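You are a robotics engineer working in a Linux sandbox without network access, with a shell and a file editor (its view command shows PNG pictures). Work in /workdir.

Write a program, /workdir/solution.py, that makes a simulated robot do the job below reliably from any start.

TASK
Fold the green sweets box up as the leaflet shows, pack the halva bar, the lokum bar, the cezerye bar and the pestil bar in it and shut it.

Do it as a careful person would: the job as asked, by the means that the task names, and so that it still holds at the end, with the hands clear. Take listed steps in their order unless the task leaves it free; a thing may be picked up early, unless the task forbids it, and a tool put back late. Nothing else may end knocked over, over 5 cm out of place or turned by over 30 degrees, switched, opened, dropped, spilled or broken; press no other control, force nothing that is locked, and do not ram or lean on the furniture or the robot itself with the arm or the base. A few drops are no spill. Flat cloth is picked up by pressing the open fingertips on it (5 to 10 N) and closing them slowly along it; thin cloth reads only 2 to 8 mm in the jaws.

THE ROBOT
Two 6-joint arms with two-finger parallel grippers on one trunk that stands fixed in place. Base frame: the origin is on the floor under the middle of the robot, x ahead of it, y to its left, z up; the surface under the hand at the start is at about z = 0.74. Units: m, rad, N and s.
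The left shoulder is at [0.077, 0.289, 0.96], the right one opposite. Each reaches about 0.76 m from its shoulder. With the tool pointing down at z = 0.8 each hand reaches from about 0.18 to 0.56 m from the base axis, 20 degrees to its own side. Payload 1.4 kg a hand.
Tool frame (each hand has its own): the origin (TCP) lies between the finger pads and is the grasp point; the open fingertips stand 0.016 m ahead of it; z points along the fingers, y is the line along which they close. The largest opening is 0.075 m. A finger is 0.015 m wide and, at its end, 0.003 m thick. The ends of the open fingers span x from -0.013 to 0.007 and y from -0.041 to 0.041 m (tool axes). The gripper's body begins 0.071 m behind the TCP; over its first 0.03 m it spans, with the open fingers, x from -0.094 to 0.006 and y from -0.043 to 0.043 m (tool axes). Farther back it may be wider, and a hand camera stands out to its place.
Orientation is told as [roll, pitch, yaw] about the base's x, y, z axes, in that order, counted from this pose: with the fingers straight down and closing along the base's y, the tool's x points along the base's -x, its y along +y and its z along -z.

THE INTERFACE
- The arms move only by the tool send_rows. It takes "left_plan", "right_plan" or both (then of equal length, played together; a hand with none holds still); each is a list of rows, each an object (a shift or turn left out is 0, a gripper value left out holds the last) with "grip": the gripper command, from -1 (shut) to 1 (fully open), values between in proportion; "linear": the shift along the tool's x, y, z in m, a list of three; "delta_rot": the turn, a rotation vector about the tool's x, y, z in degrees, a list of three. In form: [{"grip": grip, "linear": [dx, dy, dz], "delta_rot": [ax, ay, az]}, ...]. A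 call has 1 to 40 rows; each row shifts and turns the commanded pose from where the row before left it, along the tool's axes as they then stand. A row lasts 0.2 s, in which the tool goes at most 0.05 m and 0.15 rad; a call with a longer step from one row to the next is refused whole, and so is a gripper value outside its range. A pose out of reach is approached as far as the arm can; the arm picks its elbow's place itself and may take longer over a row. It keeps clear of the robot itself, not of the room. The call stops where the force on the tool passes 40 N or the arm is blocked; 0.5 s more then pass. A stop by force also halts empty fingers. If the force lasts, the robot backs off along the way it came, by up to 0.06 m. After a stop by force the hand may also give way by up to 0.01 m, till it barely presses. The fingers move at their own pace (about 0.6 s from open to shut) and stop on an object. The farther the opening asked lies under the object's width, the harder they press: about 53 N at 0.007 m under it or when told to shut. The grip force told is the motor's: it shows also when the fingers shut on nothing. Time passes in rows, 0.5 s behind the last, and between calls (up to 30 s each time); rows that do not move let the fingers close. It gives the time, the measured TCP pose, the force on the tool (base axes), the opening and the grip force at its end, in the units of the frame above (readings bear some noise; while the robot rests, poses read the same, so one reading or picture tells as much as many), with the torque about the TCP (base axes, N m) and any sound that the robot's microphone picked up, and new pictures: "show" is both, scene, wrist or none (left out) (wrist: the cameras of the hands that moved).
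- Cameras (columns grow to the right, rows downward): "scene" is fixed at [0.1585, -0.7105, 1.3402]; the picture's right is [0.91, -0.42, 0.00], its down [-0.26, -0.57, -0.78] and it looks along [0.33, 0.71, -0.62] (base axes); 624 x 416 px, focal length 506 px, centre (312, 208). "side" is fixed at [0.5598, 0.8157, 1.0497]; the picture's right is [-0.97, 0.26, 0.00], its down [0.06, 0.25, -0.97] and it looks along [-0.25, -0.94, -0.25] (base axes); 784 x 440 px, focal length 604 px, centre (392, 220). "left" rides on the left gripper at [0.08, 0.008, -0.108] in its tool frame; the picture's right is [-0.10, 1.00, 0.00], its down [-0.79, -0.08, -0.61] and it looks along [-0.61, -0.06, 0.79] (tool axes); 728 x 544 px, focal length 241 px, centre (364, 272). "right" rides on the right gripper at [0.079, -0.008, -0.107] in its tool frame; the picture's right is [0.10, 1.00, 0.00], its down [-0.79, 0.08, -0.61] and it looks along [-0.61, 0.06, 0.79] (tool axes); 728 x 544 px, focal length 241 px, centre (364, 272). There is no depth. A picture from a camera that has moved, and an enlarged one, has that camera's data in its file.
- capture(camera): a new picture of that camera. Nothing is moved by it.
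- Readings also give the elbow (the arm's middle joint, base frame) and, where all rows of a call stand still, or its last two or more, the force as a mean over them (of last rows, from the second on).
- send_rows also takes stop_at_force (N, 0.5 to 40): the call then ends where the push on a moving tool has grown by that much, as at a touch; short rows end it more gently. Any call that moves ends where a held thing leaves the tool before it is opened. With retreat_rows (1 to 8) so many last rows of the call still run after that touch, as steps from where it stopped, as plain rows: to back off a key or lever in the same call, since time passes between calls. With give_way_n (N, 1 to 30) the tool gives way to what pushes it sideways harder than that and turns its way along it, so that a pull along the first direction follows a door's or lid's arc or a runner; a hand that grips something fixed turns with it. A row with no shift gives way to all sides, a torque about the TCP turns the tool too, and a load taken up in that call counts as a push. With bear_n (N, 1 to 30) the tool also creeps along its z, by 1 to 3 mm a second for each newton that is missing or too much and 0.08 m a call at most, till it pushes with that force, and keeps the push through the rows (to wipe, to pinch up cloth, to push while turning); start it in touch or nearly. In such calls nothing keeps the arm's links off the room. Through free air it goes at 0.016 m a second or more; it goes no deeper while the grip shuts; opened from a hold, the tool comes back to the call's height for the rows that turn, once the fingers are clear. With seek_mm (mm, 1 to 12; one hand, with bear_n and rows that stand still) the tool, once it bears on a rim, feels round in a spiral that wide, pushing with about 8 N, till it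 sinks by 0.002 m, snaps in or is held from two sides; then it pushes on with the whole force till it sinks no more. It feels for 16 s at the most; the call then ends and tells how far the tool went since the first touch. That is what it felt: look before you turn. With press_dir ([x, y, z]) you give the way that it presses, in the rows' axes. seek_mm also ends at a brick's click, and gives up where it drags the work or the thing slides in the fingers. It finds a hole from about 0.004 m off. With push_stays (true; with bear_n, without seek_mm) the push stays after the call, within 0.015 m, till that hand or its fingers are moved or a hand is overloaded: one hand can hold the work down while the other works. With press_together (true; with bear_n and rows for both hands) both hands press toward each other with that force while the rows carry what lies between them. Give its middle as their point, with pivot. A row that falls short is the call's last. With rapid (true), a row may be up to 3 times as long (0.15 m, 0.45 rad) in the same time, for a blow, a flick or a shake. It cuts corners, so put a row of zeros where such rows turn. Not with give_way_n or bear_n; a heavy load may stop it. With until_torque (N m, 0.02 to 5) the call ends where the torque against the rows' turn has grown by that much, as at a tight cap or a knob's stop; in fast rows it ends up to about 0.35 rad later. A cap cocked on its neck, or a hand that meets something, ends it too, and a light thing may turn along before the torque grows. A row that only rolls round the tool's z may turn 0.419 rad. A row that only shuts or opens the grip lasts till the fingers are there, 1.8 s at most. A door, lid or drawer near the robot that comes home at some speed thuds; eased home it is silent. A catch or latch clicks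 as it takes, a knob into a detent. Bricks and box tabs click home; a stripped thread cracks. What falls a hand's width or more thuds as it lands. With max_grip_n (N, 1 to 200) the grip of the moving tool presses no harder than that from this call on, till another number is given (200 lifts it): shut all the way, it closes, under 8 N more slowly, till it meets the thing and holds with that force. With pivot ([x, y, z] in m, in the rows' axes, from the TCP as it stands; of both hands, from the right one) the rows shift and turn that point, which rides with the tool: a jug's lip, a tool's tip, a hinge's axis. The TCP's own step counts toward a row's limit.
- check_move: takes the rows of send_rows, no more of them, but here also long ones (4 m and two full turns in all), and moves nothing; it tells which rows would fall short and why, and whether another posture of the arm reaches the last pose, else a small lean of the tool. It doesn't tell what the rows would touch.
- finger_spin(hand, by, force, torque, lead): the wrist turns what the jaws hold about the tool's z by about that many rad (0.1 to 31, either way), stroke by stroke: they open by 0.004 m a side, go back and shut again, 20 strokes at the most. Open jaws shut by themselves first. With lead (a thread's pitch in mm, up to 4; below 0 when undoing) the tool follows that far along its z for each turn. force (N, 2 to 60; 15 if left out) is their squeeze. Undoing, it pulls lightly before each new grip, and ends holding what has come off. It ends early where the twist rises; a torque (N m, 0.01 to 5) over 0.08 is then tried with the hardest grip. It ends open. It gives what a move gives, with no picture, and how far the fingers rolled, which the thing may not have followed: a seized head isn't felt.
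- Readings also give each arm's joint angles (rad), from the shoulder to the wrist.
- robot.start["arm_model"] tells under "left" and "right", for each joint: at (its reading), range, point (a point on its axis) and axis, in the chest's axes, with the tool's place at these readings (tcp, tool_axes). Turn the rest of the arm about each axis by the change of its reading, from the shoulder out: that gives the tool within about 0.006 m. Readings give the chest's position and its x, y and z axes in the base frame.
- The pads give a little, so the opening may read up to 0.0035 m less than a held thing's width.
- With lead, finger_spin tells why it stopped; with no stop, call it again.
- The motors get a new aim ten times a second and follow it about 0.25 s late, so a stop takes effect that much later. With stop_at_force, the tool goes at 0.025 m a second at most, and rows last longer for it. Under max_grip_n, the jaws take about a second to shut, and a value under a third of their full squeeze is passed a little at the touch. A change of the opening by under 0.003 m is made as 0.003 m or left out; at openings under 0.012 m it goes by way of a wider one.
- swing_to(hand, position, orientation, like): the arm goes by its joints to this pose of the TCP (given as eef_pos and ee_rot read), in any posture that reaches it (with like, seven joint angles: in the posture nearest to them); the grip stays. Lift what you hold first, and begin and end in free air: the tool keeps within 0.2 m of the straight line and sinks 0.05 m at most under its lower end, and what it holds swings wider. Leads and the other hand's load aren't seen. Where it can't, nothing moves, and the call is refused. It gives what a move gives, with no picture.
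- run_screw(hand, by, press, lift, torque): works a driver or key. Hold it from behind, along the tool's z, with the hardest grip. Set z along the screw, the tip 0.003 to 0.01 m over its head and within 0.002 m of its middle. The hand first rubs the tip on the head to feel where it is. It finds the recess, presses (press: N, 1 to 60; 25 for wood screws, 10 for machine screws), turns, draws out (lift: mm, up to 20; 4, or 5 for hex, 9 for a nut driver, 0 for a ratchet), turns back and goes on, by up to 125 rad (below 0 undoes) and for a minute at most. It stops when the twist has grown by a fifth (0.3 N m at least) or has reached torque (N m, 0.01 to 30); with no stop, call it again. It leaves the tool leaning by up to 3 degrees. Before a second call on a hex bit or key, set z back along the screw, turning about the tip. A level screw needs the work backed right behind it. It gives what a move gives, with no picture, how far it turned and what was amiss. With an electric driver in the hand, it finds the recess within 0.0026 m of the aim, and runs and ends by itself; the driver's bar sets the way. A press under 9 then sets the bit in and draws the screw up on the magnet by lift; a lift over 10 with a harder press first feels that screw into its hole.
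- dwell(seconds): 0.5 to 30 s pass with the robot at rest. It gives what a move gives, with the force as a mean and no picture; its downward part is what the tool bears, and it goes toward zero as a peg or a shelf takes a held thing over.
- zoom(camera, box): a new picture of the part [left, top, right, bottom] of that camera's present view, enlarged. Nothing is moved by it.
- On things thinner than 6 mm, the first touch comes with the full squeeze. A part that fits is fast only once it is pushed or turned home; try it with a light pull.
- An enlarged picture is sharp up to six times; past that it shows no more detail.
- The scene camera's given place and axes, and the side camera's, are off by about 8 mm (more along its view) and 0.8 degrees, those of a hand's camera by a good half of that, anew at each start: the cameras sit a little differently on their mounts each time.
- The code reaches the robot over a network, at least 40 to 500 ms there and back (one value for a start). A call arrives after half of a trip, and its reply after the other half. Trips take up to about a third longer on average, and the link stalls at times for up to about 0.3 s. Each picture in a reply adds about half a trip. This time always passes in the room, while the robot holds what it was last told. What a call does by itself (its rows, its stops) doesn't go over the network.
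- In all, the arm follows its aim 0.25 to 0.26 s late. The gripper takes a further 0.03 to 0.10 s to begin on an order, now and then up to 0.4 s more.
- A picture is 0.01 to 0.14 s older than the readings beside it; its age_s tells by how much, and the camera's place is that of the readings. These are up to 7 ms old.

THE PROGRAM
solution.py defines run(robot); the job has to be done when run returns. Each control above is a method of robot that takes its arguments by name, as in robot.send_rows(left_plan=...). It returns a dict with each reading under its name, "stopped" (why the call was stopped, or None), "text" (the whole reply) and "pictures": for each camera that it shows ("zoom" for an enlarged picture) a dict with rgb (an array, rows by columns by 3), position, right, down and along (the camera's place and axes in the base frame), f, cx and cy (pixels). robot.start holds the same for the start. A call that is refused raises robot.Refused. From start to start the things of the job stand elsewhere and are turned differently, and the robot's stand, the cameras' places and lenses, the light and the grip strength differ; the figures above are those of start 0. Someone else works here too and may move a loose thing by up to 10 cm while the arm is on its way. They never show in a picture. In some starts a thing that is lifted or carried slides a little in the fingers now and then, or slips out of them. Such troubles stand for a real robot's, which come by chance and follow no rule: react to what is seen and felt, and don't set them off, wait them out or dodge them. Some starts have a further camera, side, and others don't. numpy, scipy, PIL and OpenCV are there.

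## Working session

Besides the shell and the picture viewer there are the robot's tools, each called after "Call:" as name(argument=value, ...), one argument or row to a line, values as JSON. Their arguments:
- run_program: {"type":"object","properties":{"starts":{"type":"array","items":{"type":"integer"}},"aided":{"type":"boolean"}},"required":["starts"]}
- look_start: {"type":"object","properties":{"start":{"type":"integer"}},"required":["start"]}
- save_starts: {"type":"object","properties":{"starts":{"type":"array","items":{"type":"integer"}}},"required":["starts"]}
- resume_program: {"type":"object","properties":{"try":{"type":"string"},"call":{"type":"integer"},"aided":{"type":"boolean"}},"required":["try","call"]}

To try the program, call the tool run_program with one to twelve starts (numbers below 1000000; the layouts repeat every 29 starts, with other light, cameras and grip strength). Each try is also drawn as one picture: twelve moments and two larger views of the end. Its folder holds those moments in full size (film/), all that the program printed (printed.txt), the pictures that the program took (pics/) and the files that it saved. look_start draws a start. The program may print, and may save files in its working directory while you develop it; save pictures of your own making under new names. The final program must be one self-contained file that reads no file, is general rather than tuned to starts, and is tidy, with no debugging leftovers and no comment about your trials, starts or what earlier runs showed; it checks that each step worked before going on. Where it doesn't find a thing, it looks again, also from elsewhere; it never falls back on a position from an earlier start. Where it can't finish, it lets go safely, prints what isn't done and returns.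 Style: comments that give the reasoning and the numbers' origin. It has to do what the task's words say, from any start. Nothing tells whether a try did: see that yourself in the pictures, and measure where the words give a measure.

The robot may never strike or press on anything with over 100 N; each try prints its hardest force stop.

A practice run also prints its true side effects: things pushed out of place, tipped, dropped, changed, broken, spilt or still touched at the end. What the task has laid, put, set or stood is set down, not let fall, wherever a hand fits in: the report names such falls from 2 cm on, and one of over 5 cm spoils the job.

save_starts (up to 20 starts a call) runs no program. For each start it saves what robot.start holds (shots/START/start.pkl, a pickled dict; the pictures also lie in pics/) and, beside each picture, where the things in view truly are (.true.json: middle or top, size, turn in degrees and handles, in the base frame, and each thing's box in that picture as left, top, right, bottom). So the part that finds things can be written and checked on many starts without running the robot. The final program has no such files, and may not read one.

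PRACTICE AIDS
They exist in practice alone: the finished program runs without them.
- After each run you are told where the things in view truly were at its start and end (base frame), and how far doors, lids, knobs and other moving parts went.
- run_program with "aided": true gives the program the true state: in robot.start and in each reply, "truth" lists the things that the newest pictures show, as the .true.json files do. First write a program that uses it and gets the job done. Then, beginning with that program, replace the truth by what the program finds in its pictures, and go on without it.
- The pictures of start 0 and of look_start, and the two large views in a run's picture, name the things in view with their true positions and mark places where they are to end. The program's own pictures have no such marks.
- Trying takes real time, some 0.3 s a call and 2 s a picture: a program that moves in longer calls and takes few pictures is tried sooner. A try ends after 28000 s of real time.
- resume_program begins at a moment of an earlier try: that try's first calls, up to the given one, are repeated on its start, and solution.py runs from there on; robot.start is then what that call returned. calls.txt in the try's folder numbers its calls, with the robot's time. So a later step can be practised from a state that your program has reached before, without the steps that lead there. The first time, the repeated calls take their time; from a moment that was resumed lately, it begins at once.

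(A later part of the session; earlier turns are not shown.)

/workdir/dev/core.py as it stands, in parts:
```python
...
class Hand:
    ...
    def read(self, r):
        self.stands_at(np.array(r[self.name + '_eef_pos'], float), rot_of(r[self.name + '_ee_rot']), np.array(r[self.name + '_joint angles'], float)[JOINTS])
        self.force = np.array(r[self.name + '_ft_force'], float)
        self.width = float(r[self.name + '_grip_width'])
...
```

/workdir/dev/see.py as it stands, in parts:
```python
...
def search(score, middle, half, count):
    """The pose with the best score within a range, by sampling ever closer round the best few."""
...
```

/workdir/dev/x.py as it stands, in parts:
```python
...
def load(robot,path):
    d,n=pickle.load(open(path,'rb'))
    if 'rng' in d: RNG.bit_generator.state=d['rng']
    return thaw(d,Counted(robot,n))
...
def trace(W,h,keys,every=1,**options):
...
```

```bash
cd /workdir; cat dev/base.py dev/plan.py dev/eye.py
```

```text
import numpy as np, cv2, time, pickle, itertools, re, copy
from collections import Counter, defaultdict
from functools import partial
from types import SimpleNamespace
from scipy.spatial.transform import Rotation as Rot
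from scipy.sparse.csgraph import dijkstra
RNG = np.random.default_rng(0)
R0=np.diag([-1.,1.,-1.])
def rot_of(rpy): return Rot.from_euler('xyz',rpy).as_matrix()@R0
def rpy_of(R): return Rot.from_matrix(R@R0).as_euler('xyz')
def rv(v): return Rot.from_rotvec(v).as_matrix()
def lg(R): return Rot.from_matrix(R).as_rotvec()
def Rz(d): return rv([0,0,np.radians(d)])
def Ry(d): return rv([0,np.radians(d),0])
def Rx(d): return rv([np.radians(d),0,0])
def apply(R, v): return (R @ np.asarray(v)[..., None])[..., 0]
# ---------------------------------------------------------------- choosing poses and ways
class Trouble(Exception):
    """A step that can't be done as planned."""

def other(h):
    return HANDS[h == 'left']

def panel_blocks(box):
    """A thin block for each panel that stands off the table."""
    out = {}
    for name, R, t in zip(NAMES, *box.frames()):
        ring = PANELS[name]['outline']
        lo, hi = ring.min(0), ring.max(0)
        if (ring @ R[2, :2] + t[2]).max() > box.pos[2] + 0.003:
            out[name] = t + R[:, :2] @ (lo + hi) / 2, R, np.r_[(hi - lo) / 2, CARD / 2]
    return out

def shape_of(W, h, keys=None):
    """The balls of an arm at these keys, or as it stands: true centres, commanded centres and radii."""
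    hand, true, told = W.hands[h], [], []
    for s in keys or [hand.key()]:
        p, R = map(np.array, zip((s.p, s.R), hand.told(s.p, s.R, s.push) if keys else hand.chain.fk(hand.cmd)))
        c, r = arm_balls(p, R, hand.chain.ik(p, R)[2], s.opening, hand.load)
        true.append(c[0]), told.append(c[1])
    return np.array(true), np.array(told), r
NOBODY = [], [], None

def eased(x):
    return np.minimum(x, 1 + 0.1 * (np.minimum(x, 4) - 1))

DEPTH = np.r_[TIP[2] - hand_balls(0)[:, 2], [1] * (len(NO_LOAD) + ARM_BALLS)]     # of each ball behind the fingertips
MARGIN = np.clip(0.003 + 0.1 * DEPTH, 0, 0.012)                  # grows from the tips, whose place is known best
SOME = (DEPTH > 0.06) | (np.arange(len(DEPTH)) % 3 == 0)

def clearance(c, r, blocks, touching=(), table=True):
    """For each pose, the least gap of its balls from the table and the blocks, in margins."""
    depth = DEPTH[:len(r)]
    gap = np.where((depth > 0.02) & table, c[..., 2] - r - TABLE - CARD, 1)
    low, high = c.min((0, 1)) - 0.09, c.max((0, 1)) + 0.09
    for name, b in blocks.items():
        size = np.abs(b[1]) @ b[2]
        if np.all(b[0] + size > low) and np.all(b[0] - size < high):
            gap = np.minimum(gap, np.where(depth > 0.045 if name in touching else True, block_gap(c, r, b), 1))
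    return eased((gap / MARGIN[:len(r)]).min(1))

def ease(W, h, p, R, opening, box=None, mate=None, touching=(), floor=-1.0, push=0.0):
    """How well each pose suits: 1 and more is roomy, under 0 it is out of reach or meets something.
    The fingers may meet the panels and things named in `touching`; poses under `floor` aren't worked out further."""
    hand = W.hands[h]
    mate = shape_of(W, other(h)) if mate is None else mate
    trunk = {name: b for name, b in TRUNK.items() if name != h}
    score = np.full(len(p), 2.0)
    # The true pose must clear the room; the commanded one, which the robot checks itself, must clear the robot.
    for told in (0, 1):
        k = np.flatnonzero(score > floor)
        pk, Rk = hand.told(p[k], R[k], np.broadcast_to(push, (len(p), 6))[k]) if told else (p[k], R[k])
        _, room, joints = hand.chain.ik(pk, Rk)
        score[k] = np.minimum(score[k], eased((room + 0.02) / 0.05 if told else (room - 0.03) / 0.2))
        m = score[k] > floor
        if not m.any():
            break
        k, (c, r) = k[m], arm_balls(pk[m], Rk[m], joints[m], opening, hand.load)
        if told:
            score[k] = np.minimum(score[k], clearance(c, r + 0.004, trunk, table=False))
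        else:
            score[k] = np.minimum(score[k], clearance(c, r, {**trunk, **W.things, **panel_blocks(box or W.box)}, touching))
        for one in mate[told]:
            m = score[k] > floor
            if m.any():
                gap = ball_gap(c[m][:, SOME], r[SOME], one[None, SOME], mate[2][SOME])
                score[k[m]] = np.minimum(score[k[m]], eased((gap - 0.005 * told) / 0.012))
    return score

JOINT_REACH = np.array([1, 1, 1, 0.7, 0.6, 0.35])   # how far a joint's turn moves the hand, roughly
def dense(qs, step=0.025):
    out = [qs[0][None]]
    for a, b in zip(qs, qs[1:]):
        n = int(np.max(np.abs(b - a) * JOINT_REACH) / step) + 1
        out.append(a + (b - a) * np.arange(1, n + 1)[:, None] / n)
    return np.concatenate(out)

def find_way(W, h, goal, opening, slope=6):
    """Joint waypoints from where the hand is to a pose, or None: the shortest clear way over a lazily checked roadmap."""
    hand = W.hands[h]
    chain, start = hand.chain, hand.true(hand.aim)
    ends = np.array([chain.ik(*start)[0], chain.ik(*goal)[0]])
    def worth(qs):
        return ease(W, h, *chain.fk(qs), opening)
    at_ends = worth(ends)
    def clear(qs):
        # Near its two ends the way need not be better than they are; it has to gain by `slope` for each radian.
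        away = np.abs((qs[:, None] - ends) * JOINT_REACH).max(2)
        return worth(qs) >= np.minimum(0.9, (at_ends - 0.25 + slope * away).min(1))
    if at_ends[1] < -0.5:
        return None
    if clear(dense(ends)).all():
        return ends
    nodes = [ends]
    for p, R in (start, goal):
        back = RNG.uniform(0.01, 0.14, (50, 1)) * (RNG.uniform(0, 1, (50, 1)) * (UP + R[:, 2]) - R[:, 2] + RNG.normal(0, 0.25, (50, 3)))
        nodes.append(chain.ik(p + back, np.tile(R, (50, 1, 1)))[0])
    u = RNG.uniform(0, 1, (200, 1))
    nodes.append(u * ends[0] + (1 - u) * ends[1] + RNG.normal(0, 1, (200, 6)) * [0.35, 0.3, 0.3, 0.25, 0.25, 0.4] + [-0.15, -0.2, 0, 0, 0, 0])
    nodes = np.concatenate(nodes)
    nodes = np.r_[ends, nodes[2:][clear(nodes[2:]) & np.all((nodes[2:] > chain.lo) & (nodes[2:] < chain.hi), 1)]]
    # Long hops are dear, as they are less likely to be clear.
    length = np.linalg.norm((nodes[:, None] - nodes) * JOINT_REACH, axis=2) ** 1.3 + 0.05
    checked = set()
    for _ in range(150):
        dist, before = dijkstra(length, indices=0, return_predecessors=True)
        if np.isinf(dist[1]):
            break
        way = [1]
        while way[-1]:
            way.append(before[way[-1]])
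        for a, b in zip(way, way[1:]):
            if (a, b) not in checked:
                if not clear(dense(nodes[[a, b]])).all():
                    length[a, b] = length[b, a] = 0
                    break
                checked.add((a, b))
        else:
            return nodes[way[::-1]]
    return None

def follow_way(W, h, way, opening):
    hand = W.hands[h]
    qs = dense(way, 0.08)[1:]
    before = hand.q.copy()
    if abs(opening - hand.opening) > 0.002 and hand.load is NO_LOAD:
        W.play({}, {h: opening})
    if not W.play({h: hand.follow(list(zip(*hand.chain.fk(qs))), np.zeros((len(qs), 6)))}, rest=3):
        raise Trouble('the way was blocked')
    if np.linalg.norm(hand.tip() - hand.key(hand.aim).p - hand.key(hand.aim).R @ TIP) > 0.018:
        # So far off in free air, the robot's commanded pose isn't the one kept here.
        note('RESYNC', h, mm(hand.tip() - hand.key(hand.aim).p - hand.key(hand.aim).R @ TIP))
        hand.cmd = hand.command(hand.q, hand.sense, 0)
    else:
        hand.learn(before)

def travel(W, h, goal, opening):
    """Go to a pose through free air; the other hand makes room if it must."""
    let_go(W, h)
    way = find_way(W, h, goal, opening)
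    if way is None:
        park(W, other(h), shape_of(W, h, [Key(*goal, opening)]))
        way = find_way(W, h, goal, opening)
    if way is None:
        raise Trouble('no clear way')
    follow_way(W, h, way, opening)

def move(W, h, keys, step=0.008, chunk=3, **options):
    """Straight lines through the keys. Where the hand has no load it goes a few rows at a time, making up for its lag."""
    hand = W.hands[h]
    a, rows = hand.key(hand.aim), []
    for b in keys:
        if b.box and W.hands[other(h)].holds:
            b = b.following(W.box)
        part = between((a.p, a.R), (b.p, b.R), step=step, least=int(abs(b.ask - a.ask) / 0.02) + 1)
        for j, pose in enumerate(part):
            u = (j + 1) / len(part)
            rows.append((pose, a.push + u * (b.push - a.push), a.ask + u * (b.ask - a.ask) if b.ask and a.ask else b.ask, b.grip))
        a = b
    while rows:
        free, grip = not np.any(rows[0][1]), rows[0][3]
        n = next((i for i, row in enumerate(rows) if np.any(row[1]) == free or row[3] != grip or free and i == chunk), len(rows))
        (poses, pushes, widths, _), rows, before = zip(*rows[:n]), rows[n:], hand.q
        learns = free and not np.any(hand.push)
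        if grip:
            options['max_grip_n'] = grip
        if not W.play({h: hand.follow(poses, pushes)}, {h: widths}, rest=1, **options):
            return False
        if learns:
            hand.learn(before)
    return True

def drive(W, h, keys, most=9.0, keep=False, snaps=False, **options):
    """Go through keys that push a panel, adding as much force as it takes to keep up with them. A finger that runs
    ahead has slipped off, unless the panel `snaps`: then it goes on from where it has got to."""
    hand, behind = W.hands[h], 0.0
    extra = hand.extra * keep
    def lag(key):
        return (key.following(W.box) if W.hands[other(h)].holds else key).p + key.R @ TIP - hand.tip()
    for key in keys:
        if behind < -0.008 and lag(key) @ key.into < 0 and key is not keys[-1]:
            continue
        for _ in range(5):
            # A panel's edge is as much lower as the finger lags, and the tip must stay under it.
            step = key.plus(extra + 0.01 * UP)
            step.p = key.p - UP * np.clip(behind, 0, 0.008) * key.rise
            hand.aim = hand.q
            if not move(W, h, [step], **options) and not W.slipped:
                return False
            behind = lag(step) @ key.into
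            if behind < -0.016 and not snaps:
                return False
            # The force that would make up most of the lag if the panel gave way; more would set the hand swinging.
            J = hand.chain.jac(hand.q)[2][:3]
            extra = (extra + np.linalg.solve(J / STIFF @ J.T + np.eye(3) / 350, lag(step))) * (behind > -0.008)
            extra -= min(extra @ key.into, 0) * key.into
            hardest = np.linalg.norm(extra) > most
            extra = hand.extra = extra * most / max(most, np.linalg.norm(extra))
            if behind < 0.0035 or hardest:
                break
    return True

def settle(W, h, key, within=0.0015):
    """Repeat a key until the fingertips are there."""
    for _ in range(3):
        if np.linalg.norm(W.hands[h].tip() - key.p - key.R @ TIP) < within:
            break
        move(W, h, [key])

def let_go(W, h):
    """Take a pressing hand off the card: straight up, or it drags the box along."""
    hand = W.hands[h]
    if hand.holds:
        p, R = hand.true(hand.aim)
        hand.holds = None
        move(W, h, [Key(p + d, R, hand.opening) for d in (0.002 * UP, 0.008 * UP, 0.012 * UP - 0.015 * R[:, 2])])
        W.loosen(0.002, 1)

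def leaning(lean, toward, spin):
    """Tool axes with the hand leaning by `lean` toward the bearing `toward`, camera first at bearing `spin` (degrees)."""
    lean, toward, spin = np.broadcast_arrays(*map(np.radians, (lean, toward, spin)))
    axis = np.stack([-np.sin(toward), np.cos(toward), 0 * toward], -1)
    return rv(axis * lean[..., None]) @ rv((spin - np.pi)[..., None] * UP) @ R0

def grid(*ranges):
    return [g.ravel() for g in np.meshgrid(*ranges, indexing='ij')]

def lowest_corner(R, opening=0.0):
    """The point of the fingertips that meets a level surface first."""
    down = -R[..., 2, :]
    return np.stack([0.0005 + 0.0055 * np.clip(down[..., 0] * 10, -1, 1), (opening / 2 + 0.0023) * np.clip(down[..., 1] * 10, -1, 1), 0 * down[..., 0] + TIP[2]], -1)

def park(W, h, mate=NOBODY, slope=6):
    """Take a hand out of the way, on its own side and clear of where the other will be (`mate`)."""
    let_go(W, h)
    s, opening = 1 if h == 'left' else -1, W.hands[h].opening
    for x, y, z in ((0.30, 0.30, 0.93), (0.30, 0.40, 0.95), (0.26, 0.48, 0.97), (0.32, 0.24, 1.0)):
        p, R = np.array([x, s * y, z]), leaning(15, 180 + s * (y - 0.36) * 300, 180 + s * (y - 0.36) * 300)
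        way = find_way(W, h, (p, R), opening, slope) if ease(W, h, p[None], R[None], opening, mate=mate)[0] > 1 else None
        if way is not None:
            return follow_way(W, h, way, opening)
    raise Trouble('no way back')

# ---------------------------------------------------------------- where each hand's camera sits
def _finger_outline():
    """Points (tool axes, y from the pad) round the end of a finger, as its own camera sees it."""
    line = np.array([(-18.5, 0, 0.2), (-9.1, 0, 10.2), (-5.3, 0, 15.5), (5.5, 0, 15.7), (6, 2.7, 15.3), (6, 6.9, -9.5), (6, 11, -19.5)]) / 1000
    parts = [(a + u * (b - a), b - a) for a, b, n in zip(line, line[1:], (6, 4, 8, 4, 16, 6)) for u in (np.arange(n) + 0.5) / n]
    return map(np.array, zip(*parts))
OUTLINE, OUTLINE_DIR = _finger_outline()

def pick(image, uv):
    uv = uv.astype(np.float32)
    return cv2.remap(image, uv[..., 0], uv[..., 1], cv2.INTER_LINEAR, borderMode=cv2.BORDER_REPLICATE)

def find_eye(hand, pic):
    """The camera's place on the hand that makes both fingertips match the picture, and the worse tip's match (0 to 1)."""
    v = View(pic)
    v.pos, v.R = hand.mount
    rgb = cv2.GaussianBlur(v.rgb.astype(np.float32), (0, 0), 0.7)
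    fingers = []
    for s in (-1, 1):
        P = (OUTLINE + [0, hand.width / 2, 0]) * [1, s, 1]
        t = v.project(P + 0.01 * OUTLINE_DIR * [1, s, 1])[0] - v.project(P)[0]
        inside = np.array([(-0.012, s * (hand.width / 2 + y), -0.025) for y in np.linspace(-0.004, 0.016, 15)])
        colours = pick(rgb, v.project(inside[None])[0])[0]
        d = np.log((rgb + 12) / (np.median(colours[np.argsort(np.ptp(colours, axis=1))[:7]], 0) + 12))
        # The finger is dark grey: whatever has a colour, or is much brighter, isn't finger.
        other_colour = np.tanh(3 * np.ptp(d, axis=2) + 0.7 * np.maximum(d.mean(2) - 0.2, 0))
        fingers.append((P, s * np.c_[t[:, 1], -t[:, 0]] / np.linalg.norm(t, axis=1, keepdims=True), other_colour))
    shift = np.zeros(3)
    for span, count in ((0.012, 19), (0.002, 9), (0.002, 9), (0.0005, 7)):
        coarse = span > 0.01
        shifts = shift + (np.array(grid(*[np.linspace(-span, span, count)] * 3)).T * [1, 1, 2]) @ v.R.T
        gap = v.f * (0.009 if coarse else 0.003)
        scores = []
        for P, normal, image in fingers:
            uv = v.project(P - shifts[:, None])[0]
            step = pick(image if coarse else rgb, uv + gap * normal) - pick(image if coarse else rgb, uv - gap * normal)
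            scores.append((step if coarse else np.sqrt(np.linalg.norm(step, axis=-1))).mean(1))
        k = np.argmax(scores[0] + scores[1])
        shift, match = shifts[k], min(s[k] for s in scores) if coarse else match
    return v.pos + shift, match
```

```bash
cd /workdir; cat dev/see.py
```

```text
# ---------------------------------------------------------------- finding things
def placed(points, poses):
    """Points (in a thing's axes, z from the table) at each of its poses x, y, yaw."""
    c, s = np.cos(np.radians(poses[:, 2:])), np.sin(np.radians(poses[:, 2:]))
    x, y, z = points.T
    return np.stack([poses[:, :1] + c * x - s * y, poses[:, 1:2] + s * x + c * y, TABLE + z + 0 * c], -1)

def search(score, middle, half, count):
    """The pose with the best score within a range, by sampling ever closer round the best few."""
    poses = middle + RNG.uniform(-1, 1, (count, 3)) * half
    spread = np.array(half) / count ** (1 / 3) * 2
    for keep in (30, 12, 6, 3, 2, 1):
        best = poses[np.argsort(-np.concatenate([score(poses[i:i + 2000]) for i in range(0, len(poses), 2000)]))[:keep]]
        poses = np.r_[best, np.repeat(best, 600 // keep, 0) + RNG.normal(0, 1, (600, 3)) * spread]
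        spread = spread * 0.5
    return best[0], score(best)[0]

def sampled(view, image, P):
    """An image's values at points, and 0 where they are out of the picture."""
    uv = view.project(P)[0].astype(np.float32)
    return cv2.remap(image, uv[..., 0], uv[..., 1], cv2.INTER_LINEAR, borderValue=0)

def unhidden(view):
    """1 where the picture shows no arm."""
    mask = np.ones(view.rgb.shape[:2], np.float32)
    centres, radii = view.balls
    uv, depth = view.project(centres)
    for c, d, r, far in zip(uv, depth, radii, np.linalg.norm(centres - view.pos, axis=1)):
        if d > r and far > r + 0.03:
            cv2.circle(mask, np.round(c).astype(int).tolist(), int(view.f * r * np.sqrt(far / d) / d) + 2, 0, -1)
    return mask

def find_box(box, views, half):
    """The box, folded as it is, moved within a range to where its silhouette lies nearest to that of the green in the pictures."""
    Rs, ts = frames = box.frames()
    rim = (ts[E_PANEL] + apply(Rs[E_PANEL], E_POINT + 0.002 * E_OUT))[::3]
    seen = []
    for v in views:
        green, shown = v.feat[..., 0] > 0.08, unhidden(v)
        far = sum(cv2.distanceTransform((~(m & (shown > 0))).astype(np.uint8), cv2.DIST_L2, 3) for m in (green, ~green))
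        image = shown * (0.7 - np.minimum(far * np.linalg.norm(v.pos - box.pos) / v.f, 0.05) / 0.05)
        seen.append((v, image.astype(np.float32), (rim[first_hit(frames, v.pos, rim - v.pos)[1] < 0] - [*box.pos[:2], TABLE]) @ box.R))
    def score(poses):
        return np.mean([sampled(v, image, placed(points, poses)).mean(1) for v, image, points in seen], 0)
    x, y, yaw = search(score, np.r_[box.pos[:2], box.yaw], half, 8000)[0]
    return Box([x, y, box.pos[2]], Rz(yaw), box.ang)

# Log red over green, log blue over green and log brightness, each less that of the table's wood, which takes out a camera's colour cast.
COLOURS = {'wood': (0, 0, -0.15), 'green': (-0.65, 0.2, -0.6), 'grey': (-0.17, 0.3, -0.9), 'halva': (-0.18, 0.25, 0.3),
           'lokum': (0.18, 0.41, -0.05), 'cezerye': (0.3, -0.3, -0.15), 'pestil': (0.06, 0.64, -0.75)}
BARS = ('halva', 'lokum', 'cezerye', 'pestil')
BAR = np.array([0.0425, 0.016, 0.0095])     # half sizes

def colours(view):
    """For each colour, how much each pixel belongs to it (0 where an arm is in the way)."""
    r, g, b = np.log(cv2.GaussianBlur(view.rgb.astype(np.float32), (0, 0), 0.7) + 6).transpose(2, 0, 1)
    hue = np.dstack([r - g, b - g, g])
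    wood = hue[(np.abs(hue[..., 0] - 0.27) < 0.17) & (np.abs(hue[..., 1] + 0.5) < 0.27)]
    hue -= np.median(wood, 0) if len(wood) > 2000 else np.float32([0.21, -0.36, 4.9])
    far = np.array([np.square((hue - np.float32(c)) * np.float32([1, 1, 0.25])).sum(2) for c in COLOURS.values()])
    near = np.exp((far.min(0) - far) / 0.015)
    return dict(zip(COLOURS, near / near.sum(0) * unhidden(view)))

def ring(a, b):
    """Points round a rectangle with these half sizes."""
    return np.array([(u * a, s * b) for s in (-1, 1) for u in np.linspace(-0.9, 0.9, 7)] + [(s * a, u * b) for s in (-1, 1) for u in (-0.7, -0.25, 0.25, 0.7)])

def level(points, z):
    return np.c_[points, np.full(len(points), z)]

def find_bar(name, views, middle=(0.42, 0.0), half=(0.36, 0.66), taken=()):
    """A bar's block and how well it matches (0 to 1): its colour just inside its outline, and table or card just outside."""
    images = []
    for v in views:
        c = v.colours = v.colours or colours(v)
        # Print and glare are as white as the halva's wrapper.
        own = c[name] + 0.5 * c['halva'] * (name != 'halva')
        images.append((own - c['wood'] - 0.5 * c['green'] - 0.3 * c['grey'], c['wood'] + c['green'] - own, c[name], sum(c.values())))
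    def score(size, poses):
        points = np.concatenate([level(ring(*size[:2] + margin), z) for margin in (-0.002, 0.003) for z in (0.001, 2 * size[2])])
        P, total, shown = placed(points, poses), 0, 0
        for v, (own, ground, _, seen) in zip(views, images):
            a, b = np.split(P, 2, 1)
            # A point beside the bar is hidden by it at one of the two heights at most.
            match = sampled(v, own, a).mean(1) + np.maximum(*np.split(sampled(v, ground, b), 2, 1)).mean(1)
            part = sampled(v, seen, P).mean(1)
            weight = part / np.linalg.norm(a[:, 0] - v.pos, axis=1) ** 2
            total, shown = total + weight * match / 2, shown + weight * part
        return total / (shown + 1.5) - sum(np.linalg.norm(poses[:, :2] - other[:2], axis=1) < 0.025 for other in taken)
    cells = np.stack(np.meshgrid(*[np.arange(m - h, m + h, 0.005) for m, h in zip(middle, half)], [TABLE + BAR[2]], indexing='ij'), -1)[:, :, 0]
    plan = sum(sampled(v, image[2], cells) for v, image in zip(views, images)) / (0.5 + sum(sampled(v, image[3], cells) for v, image in zip(views, images)))
    spots = cv2.GaussianBlur(plan, (0, 0), 2) - 2 * cv2.GaussianBlur(plan, (0, 0), 9)
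    found = []
    for _ in range(5):
        i, j = np.unravel_index(spots.argmax(), spots.shape)
        spots[max(i - 6, 0):i + 7, max(j - 6, 0):j + 7] = -9
        found.append(search(partial(score, BAR), np.r_[cells[i, j, :2], 0], (0.03, 0.03, 90), 1500))
    if max(match for _, match in found) < 0.7:
        # A bar that has slipped may have come to stand on its edge; it is gripped at the same height then.
        found += [search(partial(score, BAR[[0, 2, 1]]), pose, (0.02, 0.02, 30), 1500) for pose, _ in found]
    (x, y, yaw), match = max(found, key=lambda f: f[1])
    return block((x, y, TABLE + BAR[2]), BAR, Rz(yaw)), match

SHEET = np.array([0.21, 0.149, 0.004])      # the leaflet is an A3 sheet that leans back on its stand at 60 degrees
def find_leaflet(views):
    """The leaflet's block and how well it matches: white along its margin, and wood before its foot and beside its lower corners."""
    def on_sheet(points):
        return level(np.array(points), 0) @ Rx(60).T + [0, 0, 0.003]
    margin = on_sheet([(x, 0.005) for x in np.linspace(-0.2, 0.2, 11)] + [(s * 0.205, y) for s in (-1, 1) for y in np.linspace(0.01, 0.29, 12)])
    beside = np.r_[[(x, -0.008, 0) for x in np.linspace(-0.2, 0.2, 11)], on_sheet([(s * 0.218, y) for s in (-1, 1) for y in np.linspace(0.01, 0.15, 8)])]
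    images = []
    for v in views:
        c = v.colours = v.colours or colours(v)
        white = cv2.GaussianBlur(c['halva'] + 0.7 * c['grey'] - c['wood'], (0, 0), 2)
        images.append((white, cv2.GaussianBlur(c['wood'] - 0.5 * c['halva'], (0, 0), 2)))
    def score(poses):
        return np.mean([sampled(v, white, placed(margin, poses)).mean(1) + sampled(v, wood, placed(beside, poses)).mean(1) for v, (white, wood) in zip(views, images)], 0) / 2
    (x, y, yaw), match = search(score, (0.62, 0, -90), (0.25, 0.4, 40), 20000)
    R = Rz(yaw) @ Rx(60)
    return block([x, y, TABLE + 0.003] + SHEET[1] * R[:, 1], SHEET, R), match

def snap(W, cameras):
    return [W.place_view(c, W.robot.capture(camera=c)['pictures'][c]) for c in cameras]

def crease_match(box, views, names, values):
    """How well the panels that ride on a crease match the pictures, for each of the `values` of the named creases."""
    moving, every = RIDES[NAMES.index(names[0])] > 0, 3 if len(names) > 1 else 1
    Rs, ts = box.frames()
    others, variants = (Rs, ts - 9 * moving[:, None] * UP), [box.with_(dict(zip(names, v))).frames() for v in values]
    k = np.flatnonzero(np.isin(E_PANEL, [NAMES.index(n) for n in names]))[::every]
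    Rs, ts = (np.array(a)[:, E_PANEL[k]] for a in zip(*variants))
    inside, total = ts + apply(Rs, E_POINT[k] - 0.005 * E_OUT[k]), np.zeros(len(values))
    for v in views:
        e = visible_edges(v, others, np.flatnonzero(moving[E_PANEL])[::every], variants)
        off, w = find_edges(v, e, 0.004)
        total += np.bincount(e['variant'], w * np.exp(-(off / e['scale'] / 0.003) ** 2) - 0.3, len(values))
        # Where no other panel is behind or before it, the panel itself has to show green.
        ray = inside - v.pos
        alone = first_hit(others, v.pos, ray.reshape(-1, 3))[1].reshape(len(values), -1) < 0
        total += np.sum(alone * np.abs(np.sum(Rs[..., 2] * ray, -1)) / np.linalg.norm(ray, axis=-1) * sampled(v, v.green, inside), 1)
    return total * every

SIDES = (('+', 1), ('-', -1))
EARS = ('fear+', 'fear-', 'bear+', 'bear-')
ROLL = ('front', 'top', 'inner')
# The angles at which each crease, or pair of them, may be found; a crease comes before those that ride on it.
SCANS = [((n,), np.arange(-60 if n in EARS else 0, 108, 3)[:, None]) for n in ('side+', 'side-', *EARS)]
CURLS = [(a / 4, a) for a in range(0, 90, 6)] + [(a, a) for a in range(12, 92, 6)] + [(a, 0) for a in range(12, 62, 7)] + [(55, 20), (55, 35), (40, 75), (60, 90)]
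SCANS += [(ROLL, np.array([(a, *curl) for a in range(0, 92, 5) for curl in CURLS])), (('back', 'lid'), np.transpose(grid(*[range(0, 97, 4)] * 2)))]
SCANS += [((n,), np.arange(0, 108, 3)[:, None]) for n in ('flap', 'wing+', 'wing-')]

def rescan(W, views, best):
    """A fit only finds a crease near its guess, so one whose panels match badly is tried at all angles."""
    for names, values in SCANS if len(views) == len(W.cameras) and best.share > 0.25 else ():
        moving = RIDES[NAMES.index(names[0])] > 0
        if W.free.issuperset(names) and best.good[moving].sum() < 0.7 * best.seen[moving].sum() + 5:
            values = np.r_[[[best.fitted.ang[n] for n in names]], values]
            match = np.concatenate([crease_match(best.fitted, best.views, names, part) for part in np.array_split(values, len(values) // 200 + 1)])
            found = values[match.argmax()]
            if match.max() > match[0] + 7 and np.abs(np.cumsum(found - values[0])).max() > 5:
                again = W.trial(views, [best.box.with_(dict(zip(names, found)))], WIDE if best.moved else FINE, best.moved)
                note('  SCAN', names, np.round(values[0]), found, round(match.max() - match[0]), round(again.score - best.score))
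                best = again if again.score > best.score + 8 else best
    return best

def look(W, cameras, tries=({},)):
    """Update the state from new pictures; `tries` lists crease angles that the box may have. Gives the views."""
    views, guesses = snap(W, cameras), [W.box.with_(t) for t in tries]
    while True:
        first = W.trial(views, guesses)
        best = rescan(W, views, first)
        if best.share < 0.7:
            # The box may have been moved; a fit at another place has to be clearly better.
            places = [find_box(g, views, (0.13, 0.13, 45)) for g in (first.box, guesses[-1])[:len(guesses)]]
            place = max((W.trial(views, [p], WIDE, 0.02) for p in places), key=lambda t: t.score).box
            moved = rescan(W, views, W.trial(views, [Box(place.pos, place.R, g.ang) for g in guesses] + [first.box], WIDE, 0.02))
            best = moved if moved.score > best.score + 0.08 * best.seen.sum() + 10 else best
            note('  SEARCH', 'moved' if best is moved else 'same', round(best.share, 2), round(moved.share, 2))
        if len(views) == len(W.cameras) or best.share > 0.45 and np.linalg.norm(best.box.pos + best.step[:3] - W.box.pos) < 0.015:
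            break
        views += snap(W, [c for c in W.cameras if c not in cameras])
    if best.share < 0.3:
        raise Trouble('the box is not where it was')
    W.accept(best, views)
    looked(W, views, best)
    return views

def taken_by(W, name):
    """The places of the other bars."""
    return [W.things[n][0] for n in BARS if n != name and n in W.things] + [W.box.at(x, 3) for n, x in W.packed.items() if n != name]

def find_bars(W, views, names):
    """The halva comes last, since glare on another bar looks like it."""
    for name in names:
        W.things.pop(name, None)
    for name in sorted(names, key=lambda n: n == 'halva'):
        bar, match = find_bar(name, views, taken=taken_by(W, name))
        note('  bar', name, mm(bar[0][:2], 0), round(float(match), 2))
        if match > 0.42:
            W.things[name] = bar

def overview(W, lean, x=0.3, y=0.3):
    """Pictures from high over each side of the table, with the fingers pointing forward by `lean` so that they hide less of it."""
    for h, s in sorted(zip(HANDS, (1, -1)), key=lambda o: o[1] * W.hands[o[0]].tip()[1]):
        travel(W, h, (np.array([x + 0.002 * lean, s * y, 0.97]), leaning(lean, 180, 180)), OPEN)

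def calibrate(W, matches):
    """Find each camera's place on its hand from the fingertips in its picture; this takes a plain ground behind them."""
    for h, hand in W.hands.items():
        if matches[h] < 0.5:
            eye, match = find_eye(hand, W.robot.zoom(camera=h, box=[250, 200, 480, 372])['pictures']['zoom'])
            note('  eye', h, mm(eye - hand.mount[0]), round(float(match), 2))
            if match > matches[h]:
                hand.eye, matches[h] = (eye, hand.eye[1]), match

def survey(W):
    """Find the flat blank, the leaflet and the bars."""
    matches, W.box = dict.fromkeys(HANDS, 0.3), Box((0.38, 0, TABLE + CARD / 2), np.eye(3))
    calibrate(W, matches)
    for x, y in ((0.3, 0.3), (0.27, 0.2), (0.3, 0.42)):
        overview(W, 0, x, y)
        calibrate(W, matches)
        views = snap(W, W.cameras)
        guesses = [find_box(Box((0.38, 0, TABLE + CARD / 2), Rz(yaw)), views, (0.25, 0.35, 50)) for yaw in (0, 90, 180, 270)]
        best = W.trial(views, guesses, (0.06, 0.045, 0.03) + WIDE, 0.05)
        note('  blank', round(best.share, 2))
        if best.share < 0.55:
            continue
        W.accept(best, views)
        looked(W, views, best)
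        overview(W, 28, x, y)
        views += look(W, HANDS)
        leaflet, match = find_leaflet(views)
        note('  leaflet', mm(leaflet[0][:2], 0), round(float(match), 2))
        find_bars(W, views, BARS)
        if match > 0.3 and len(W.things) >= len(BARS):
            W.things['leaflet'] = leaflet
            # The table reaches at least as far as what lies on it.
            points = [W.box.at(*1000 * p, 0, n) for n in NAMES for p in PANELS[n]['outline']] + [W.things[n][0] for n in BARS]
            points += [leaflet[0] + s * SHEET[0] * leaflet[1][:, 0] for s in (-1, 1)]
            W.table = cv2.convexHull(np.float32(points)[:, :2].copy())
            return
    raise Trouble('the blank, the leaflet or a bar was not found')
```

```bash
cd /workdir; cat dev/tr2.py; ls runs | tail -40 | tr '\n' ' '; python3 dev/st.py 101_start108 ' (roll|curl)' | cut -c1-200 | head -60
```

```text
import sys,pickle,numpy as np
# tr2.py dir first last hand creases : both fingertips
d,a,b,h,names=sys.argv[1:6]; f=open(f'/workdir/runs/{d}/trace.pkl','rb'); R=[]
while True:
    try: R.append(pickle.load(f))
    except EOFError: break
R=[r for r in R if int(a)<=r['n']<=int(b)]; h={'l':'left','r':'right'}[h]; TIP=np.array([0,0,0.016])
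def s(v): return ','.join(str(int(round(x))) for x in v)
for i,r in enumerate(R):
    H=r['hands'][h]; p,Q=H['pose']; pa,Qa=H['aim']; bp,bR=r['box']; T=r['true']
    print(r['n'],*[s((p+Q@(TIP+[0,k*H['width']/2,0])-bp)@bR*1000) for k in(-1,1)],'lag',s((pa+Qa@TIP-p-Q@TIP)@bR*1000),'P',s(H['push'][:3]@bR),f"w{H['width']*1000:.0f} g{H.get('grip',0):.0f}",
      ('| '+' '.join(f'{T[2][k]:.0f}' if k in T[2] else '?' for k in names.split(','))+' off '+s(((bp-T[0])@bR*1000)[:2])) if T else '', 'z '+s(Q[:,2]@bR*10) if i==len(R)-1 else '')
096_start48 096_start52 097_start59 097_start61 097_start62 097_start63 097_start64 097_start66 097_start69 097_start70 097_start71 097_start73 097_start74 097_start76 098_start61 099_start69 100_start101 100_start104 100_start106 100_start107 100_start61 100_start62 100_start66 100_start87 100_start89 100_start94 100_start96 100_start97 101_start108 101_start109 101_start110 101_start111 101_start112 101_start113 101_start114 101_start115 101_start116 101_start117 101_start118 101_start119 == 101_start108
605 roll #1: S r1.21 r1.01 STOP <CLICKS 0> > fear+ 88 front 53 inner 94 side+ 91 top 95 !top 95/37 inner 94/78 fear- 94/87
695 roll #2: r0.88 STOP <CLICKS 0> > inner 55 !top 44/20 inner 55/78
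753 roll #3: r0.6 <CLICKS 0> >  !top 44/20 inner 54/78
807 roll #4: S r1.11 r0.97 STOP <CLICKS 0> > fear- 87 inner 36 side+ 84 top 64 !top 64/22 inner 36/78
897 roll #5: r0.66 <CLICKS 0> > inner 65 top 36 !top 36/20 inner 65/78
960 roll #6: r0.55 <CLICKS 0> > fear+ 95 top 31 !top 31/19 inner 68/78
1014 roll #7: S r1.18 RESYNC r0.46 RESYNC STOP <CLICKS 0> > fear+ 89 inner 73 top 25
1094 roll #8: r0.07 STOP <CLICKS 0> <GIVE UP the step "roll" has failed again and again> > fear+ 94 !top 24/17 inner 71/78
```

```bash
cd /workdir; grep -n -A22 'roll #1' runs/101_start108/log.txt | cut -c1-170; python3 dev/tr2.py 101_start108 648 692 r front,top,inner | cut -c1-130
```

```text
126:STEP roll #1 call 605 t 942 real 1614 cpu 186
127-SLIDE -9 [ -0.022  -0.012 -38.341]
128-READY right 63 1.21
129-look 611 r 197/266 off [2.0, -11.0, -1.0] -2 top 14/2 inner 33/45
130-  SCAN ('front', 'top', 'inner') [33. 15. 30.] [40.  9. 36.] 33 -91
131-look 626 lrss 951/1222 off [2.0, -11.0, -1.0] -1 top 15/1 inner 30/45
132-  now [364.0, -28.0] 1 front 33 top 15 inner 30 side+ 87 fear+ 94 bear+ 91 side- 83 fear- 92 bear- 92
133-READY right 52 1.01
134-look 632 l 137/177 off [2.0, -11.0, -1.0] -1 top 16/1 inner 30/45
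135-look 635 r 178/207 off [2.0, -10.0, -1.0] -2 top 14/1 inner 31/45
136-STOP stopped in row 2 (right hand): the held thing left the tool; the comma [[-0.3, 1.3, 3.0], [0.0, -0.2, 0.6]]
137-STOP stopped in row 2 (right hand): the held thing left the tool; the comma [[-0.2, 0.7, 3.3], [-0.6, 0.0, 0.6]]
138-   pinch 11.2
139-   press 69.7
140-   leave 69.7
141-CLICKS 0
142-  SCAN ('front', 'top', 'inner') [54. 54. 52.] [50. 90. 90.] 76 8
143-  SCAN ('front', 'top', 'inner') [54. 55. 57.] [50. 66. 66.] 36 -37
144-  SEARCH same 0.6 0.73
145-look 684 lrss 489/816 off [2.0, -11.0, -1.0] -2 top 95/37 inner 94/78 side+ 91/87 fear- 94/87
146-  now [366.0, -30.0] 1 front 53 top 95 inner 94 side+ 91 fear+ 88 bear+ 91 side- 84 fear- 94 bear- 91
147-STEP inner edge #2 call 687 t 1052 real 1781 cpu 202
148-READY None None -9
648 -55,-94,47 -55,-58,68 lag 2,1,-1 P -1,1,-1 w42 g0 | 73 6 68 off 1,-10 
649 -55,-93,43 -54,-54,66 lag 1,2,-2 P 0,1,-1 w45 g0 | 74 8 73 off 1,-10 
650 -54,-89,40 -54,-50,63 lag 2,1,-2 P 0,2,-2 w45 g0 | 76 8 76 off 1,-10 
651 -54,-86,35 -54,-47,58 lag 1,0,-2 P 0,2,-3 w45 g1 | 78 10 83 off 1,-10 
652 -54,-83,30 -54,-44,53 lag 1,-1,-1 P 0,1,-3 w45 g1 | 81 10 90 off 1,-10 
653 -54,-80,28 -54,-41,51 lag 1,-2,-2 P 0,1,-3 w45 g1 | 85 10 91 off 1,-10 
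654 -54,-75,25 -54,-40,45 lag 0,-2,-1 P 0,1,-4 w41 g1 | 86 10 101 off 1,-10 
655 -53,-72,24 -52,-42,41 lag -1,0,-2 P 0,0,-4 w34 g1 | 84 11 108 off 1,-10 
656 -52,-70,20 -52,-43,36 lag -1,1,-1 P 0,0,-5 w31 g2 | 86 10 118 off 1,-10 
657 -52,-69,14 -52,-44,29 lag 0,1,3 P 0,0,-5 w30 g2 | 89 10 128 off 1,-10 
658 -52,-69,13 -52,-45,25 lag -1,1,2 P 0,0,-5 w27 g2 | 90 10 133 off 1,-10 
659 -54,-66,16 -54,-43,25 lag -1,0,0 P 0,0,-5 w24 g5 | 90 13 134 off 3,-12 
660 -52,-67,17 -53,-45,26 lag -1,0,-1 P 0,0,-5 w24 g5 | 90 13 134 off 1,-10 
661 -53,-66,16 -53,-46,23 lag -1,0,0 P 0,0,-5 w21 g5 | 90 21 132 off 3,-12 
662 -52,-68,16 -52,-48,23 lag -1,0,0 P 0,0,-5 w21 g6 | 90 21 132 off 1,-10 
663 -52,-68,20 -52,-53,21 lag -1,1,-2 P 0,0,0 w15 g21 | 91 35 130 off 1,-10 
664 -52,-68,20 -52,-55,20 lag -1,-1,-2 P 0,0,0 w13 g20 | 91 41 128 off 1,-10 
665 -52,-68,21 -52,-57,20 lag -1,-1,-3 P 0,0,0 w11 g22 | 91 47 126 off 1,-10 
666 -51,-68,19 -51,-57,18 lag -2,-1,0 P 0,0,0 w11 g12 | 91 50 124 off 1,-10 
667 -53,-68,20 -53,-57,19 lag -1,-1,-2 P 0,0,0 w11 g10 | 91 53 122 off 1,-10 
668 -52,-68,20 -52,-58,20 lag -1,0,-2 P 0,0,0 w10 g10 | 91 55 122 off 1,-10 
669 -52,-69,20 -52,-58,19 lag -1,0,-4 P 0,0,-4 w10 g10 | 91 56 121 off 0,-10 
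670 -52,-69,18 -52,-59,18 lag -1,0,-5 P 0,0,-9 w10 g9 | 91 58 120 off 0,-10 
671 -52,-68,17 -52,-58,17 lag -2,-1,-6 P 0,0,-14 w10 g10 | 91 59 120 off 0,-10 
672 -52,-68,16 -52,-59,15 lag -1,-1,-6 P 0,0,-20 w10 g10 | 90 61 119 off 0,-10 
673 -52,-74,18 -52,-56,17 lag -1,1,-8 P 0,0,-20 w18 g0 | 90 70 107 off 0,-10 
674 -55,-75,15 -55,-57,14 lag 2,2,-4 P 0,0,-26 w18 g0 | 90 70 107 off 0,-10 
675 -57,-75,13 -57,-57,12 lag 4,2,-3 P 0,0,-31 w18 g0 | 90 70 107 off 0,-10 
676 -53,-74,18 -53,-55,17 lag -1,0,-9 P 0,0,-12 w18 g0 | 90 70 107 off 0,-10 
677 -52,-71,22 -51,-52,21 lag -2,-3,-12 P 0,0,-2 w18 g0 | 89 60 105 off 0,-10 
678 -51,-71,23 -51,-52,22 lag -2,-3,-12 P 0,0,0 w19 g2 | 89 59 105 off 0,-10 
679 -51,-86,21 -51,-41,18 lag -2,0,-7 P 0,0,0 w45 g0 | 88 56 96 off 0,-10 
680 -52,-96,28 -52,-26,25 lag -1,-2,-5 P 0,0,0 w70 g0 | 59 37 78 off 0,-10 
681 -47,-97,46 -47,-28,42 lag -7,0,0 P 0,0,0 w70 g0 | 52 37 78 off 0,-10 
682 -49,-96,61 -49,-26,58 lag -4,3,5 P 0,0,0 w70 g0 | 52 37 78 off 0,-10 
683 -50,-90,82 -50,-21,81 lag -3,2,3 P 0,0,0 w70 g0 | 52 37 78 off 0,-10 
688 -53,-89,80 -52,-19,79 lag -2,2,4 P 0,0,0 w70 g0 | 52 37 78 off 3,-11 
689 -53,-89,80 -52,-19,79 lag -2,2,3 P 0,0,0 w70 g0 | 52 37 78 off 3,-11 
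690 -53,-89,80 -53,-19,79 lag -2,2,3 P 0,0,0 w70 g0 | 52 37 78 off 3,-11 
691 -57,-304,182 -76,-237,180 lag -2,3,-5 P 0,0,0 w70 g0 | 52 37 78 off 3,-11 z 3,1,-10
```

```bash
cd /workdir; cat > /tmp/rs.py <<'E'
import sys,pickle,glob,re,numpy as np,os
TIP=np.array([0,0,0.016])
def loadtr(d):
    f=open(d+'/trace.pkl','rb'); R=[]
    while True:
        try: R.append(pickle.load(f))
        except Exception: break
    return R
for d in sorted(sum((glob.glob(f'/workdir/runs/{p}*') for p in sys.argv[1:]),[])):
    if not os.path.exists(d+'/trace.pkl'): continue
    log=open(d+'/log.txt').read()
    steps=[(m[1],int(m[2]),m.start()) for m in re.finditer(r'STEP (.*?) call (\d+)',log)]+[('',10**6,len(log))]
    R=None
    for (nm,a,i),(_,b,j) in zip(steps,steps[1:]):
        if not nm.startswith('roll'): continue
        txt=log[i:j]
        if ' press ' not in txt: continue
        R=R or loadtr(d)
        h=re.findall(r'READY (left|right)',txt)[-1]; clicks=re.search(r'CLICKS (\d)',txt)
        rows=[r for r in R if a<r['n']<=b and r['true']]
        out=[]
        def fmt(r):
            H=r['hands'][h]; p,Q=H['pose']; bp,bR=r['box']; T=r['true'][2]; z=((p+Q@TIP-bp)@bR*1000)
            return f"w{H['width']*1000:.0f} z{z[2]:.0f} {T.get('front',-1):.0f}/{T.get('top',-1):.0f}/{T.get('inner',-1):.0f}"
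        P=lambda r:-r['hands'][h]['push'][2]
        k=[n for n,r in enumerate(rows) if P(r)>19 and r['hands'][h]['width']<0.03 and r['hands'][h]['pose'][0][2]<0.80]
        k=[n for n in k if n>k[-1]-6] if k else k
        if not k: print(os.path.basename(d),nm,'?'); continue
        H=rows[k[0]]['hands'][h]; x=((H['pose'][0]+H['pose'][1]@TIP-rows[k[0]]['box'][0])@rows[k[0]]['box'][1])[0]*1000
        print(os.path.basename(d)[:3]+'/'+os.path.basename(d)[9:],nm[5:],'C'+clicks[1],h[0],f'x{x:.0f}',' | '.join(fmt(rows[n]) for n in [k[0]-4,k[0],k[0]+1,k[-1]]))
E
python3 /tmp/rs.py 096 097 098 099 100 101
```

```text
097/59 #1 C2 r x42 w9 z22 91/60/120 | w9 z14 90/72/108 | w18 z17 90/90/90 | w19 z15 90/91/89
097/61 #1 C0 r x-64 w9 z23 91/60/120 | w9 z19 90/67/113 | w18 z23 89/71/101 | w18 z23 89/75/92
097/61 #3 C0 r x-58 w9 z21 90/62/118 | w9 z18 90/63/117 | w18 z22 89/65/102 | w18 z15 89/79/88
097/61 #5 C2 r x-59 w9 z26 91/60/119 | w9 z20 90/61/118 | w18 z18 91/90/91 | w18 z23 90/92/87
097/62 #2 C2 r x-65 w9 z20 90/71/109 | w9 z15 90/80/100 | w18 z15 90/93/86 | w18 z10 90/94/85
097/63 #1 C2 r x-51 w9 z19 91/60/120 | w9 z16 90/66/114 | w18 z18 91/83/96 | w18 z13 91/91/89
097/64 #1 C2 r x-69 w9 z25 91/58/121 | w9 z17 90/60/119 | w18 z15 91/86/94 | w18 z13 91/92/88
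097/69 #1 C0 r x-60 w0 z40 126/27/17 | w0 z28 139/24/16 | w18 z29 142/24/16 | w18 z25 142/28/16
097/70 #1 C2 r x-67 w9 z22 91/60/119 | w9 z16 90/64/115 | w18 z18 91/89/91 | w18 z15 91/92/87
097/71 #1 C2 r x-56 w9 z21 91/60/120 | w10 z15 91/68/112 | w17 z19 91/90/90 | w18 z24 90/94/87
097/73 #1 C2 r x-68 w9 z23 91/60/120 | w9 z19 90/61/119 | w18 z19 91/88/93 | w18 z15 91/91/89
097/74 #1 C2 r x-70 w9 z25 91/60/120 | w9 z17 90/61/119 | w18 z16 91/89/92 | w18 z14 91/92/88
097/76 #1 C2 r x-66 w9 z20 91/60/120 | w10 z18 90/62/117 | w17 z19 91/82/97 | w17 z15 91/90/90
099/69 #2 C2 r x-71 w9 z25 90/71/109 | w9 z19 90/71/109 | w18 z20 91/90/90 | w18 z18 91/94/86
100/101 #1 C2 r x-63 w9 z19 91/59/120 | w10 z15 90/66/114 | w18 z17 91/81/98 | w18 z13 91/90/90
100/104 #1 C2 r x-66 w9 z23 91/60/120 | w9 z18 90/68/112 | w18 z17 90/88/93 | w18 z15 90/93/88
100/106 #1 C2 r x-56 w9 z23 91/60/120 | w9 z19 90/74/106 | w18 z19 90/83/98 | w18 z14 90/91/90
100/107 #1 C2 r x-64 w9 z22 91/60/120 | w10 z16 90/75/106 | w17 z20 91/82/97 | w17 z15 91/91/90
100/61 #1 C2 r x-64 w9 z22 91/60/120 | w10 z19 90/66/114 | w18 z20 90/84/96 | w17 z17 91/92/88
100/62 #1 C2 r x-67 w9 z20 91/60/120 | w10 z16 90/67/113 | w18 z17 91/84/96 | w18 z12 91/90/90
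100/66 #1 C2 r x-47 w9 z21 91/60/119 | w10 z12 90/64/116 | w18 z15 91/86/94 | w18 z9 91/92/88
100/87 #1 C2 r x-62 w9 z21 91/60/120 | w9 z19 90/64/116 | w18 z19 90/84/96 | w18 z15 91/91/89
100/89 #1 C2 r x-68 w9 z24 91/60/120 | w10 z18 90/64/116 | w17 z18 91/88/93 | w17 z15 91/93/88
100/94 #1 C2 r x-55 w9 z22 91/60/119 | w9 z21 90/80/101 | w18 z21 90/86/94 | w18 z17 90/93/88
100/96 #1 C0 l x-53 w9 z21 91/60/120 | w9 z14 90/68/112 | w18 z21 90/70/108 | w18 z21 90/69/109
100/96 #2 C0 l x-54 w9 z24 90/60/119 | w9 z17 90/70/110 | w18 z23 90/69/109 | w18 z23 90/69/109
100/96 #4 C0 l x-47 w9 z13 91/60/119 | w9 z8 90/61/118 | w19 z20 90/78/89 | w19 z19 89/80/86
100/96 #6 C2 l x58 w9 z30 91/60/120 | w9 z23 90/64/116 | w18 z13 91/90/91 | w18 z17 90/92/88
100/97 #3 C2 r x-51 w9 z21 90/73/107 | w9 z17 90/82/99 | w18 z17 91/91/89 | w18 z12 91/93/87
101/108 #1 C0 r x-52 w10 z20 91/55/122 | w10 z16 90/61/119 | w18 z17 90/70/107 | w18 z13 90/70/107
101/109 #1 C2 l x54 w9 z21 91/60/120 | w9 z16 90/62/118 | w18 z16 91/87/93 | w18 z15 91/92/88
101/110 #1 C0 l x53 w9 z22 91/60/119 | w9 z17 90/61/119 | w18 z18 90/70/109 | w18 z16 90/70/109
101/110 #3 C0 l x48 w9 z21 91/60/120 | w9 z18 90/68/112 | w18 z19 90/70/108 | w18 z16 90/70/108
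101/110 #6 C0 l x57 w9 z26 91/60/120 | w9 z19 90/61/119 | w18 z17 90/70/109 | w18 z16 90/70/108
101/110 #8 C2 l x-64 w9 z19 91/60/119 | w9 z15 90/80/100 | w18 z16 90/91/89 | w18 z20 90/91/89
101/111 #2 C2 r x-51 w10 z18 90/74/106 | w10 z14 91/80/100 | w18 z17 91/90/89 | w18 z12 91/93/86
101/112 #1 C2 r x-56 w9 z23 90/72/108 | w9 z19 91/73/107 | w18 z19 91/90/89 | w18 z13 90/93/86
101/113 #3 C2 r x44 w9 z34 90/70/110 | w10 z25 91/79/101 | w18 z15 91/90/89 | w18 z17 90/91/88
101/114 #1 C0 r x-63 w9 z20 91/60/120 | w9 z16 91/60/119 | w18 z20 90/70/107 | w18 z17 90/70/107
101/114 #4 C2 r x51 w9 z18 91/60/119 | w10 z14 90/79/101 | w18 z15 90/90/90 | w18 z14 90/91/90
101/115 #1 C2 l x58 w9 z22 91/60/120 | w9 z16 90/74/106 | w18 z18 91/81/98 | w18 z14 91/90/90
101/116 #1 C2 r x-66 w9 z22 91/60/120 | w9 z17 90/62/118 | w18 z17 91/89/92 | w18 z15 91/92/88
101/117 #2 C0 r x-49 w9 z20 90/65/115 | w9 z15 90/66/114 | w18 z19 90/70/108 | w18 z16 90/70/108
101/117 #3 C0 r x-53 w9 z22 90/65/115 | w9 z18 90/68/112 | w18 z21 90/70/107 | w18 z17 90/70/107
101/117 #5 C2 r x-53 w9 z17 90/61/119 | w10 z14 91/70/110 | w18 z20 91/87/92 | w18 z16 91/92/88
101/118 #1 C2 r x-54 w9 z22 91/60/120 | w9 z16 90/64/116 | w18 z18 91/88/92 | w18 z14 91/92/88
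101/119 #1 C2 r x-54 w9 z19 91/60/120 | w10 z17 90/64/116 | w17 z20 91/83/96 | w17 z17 91/91/89
```

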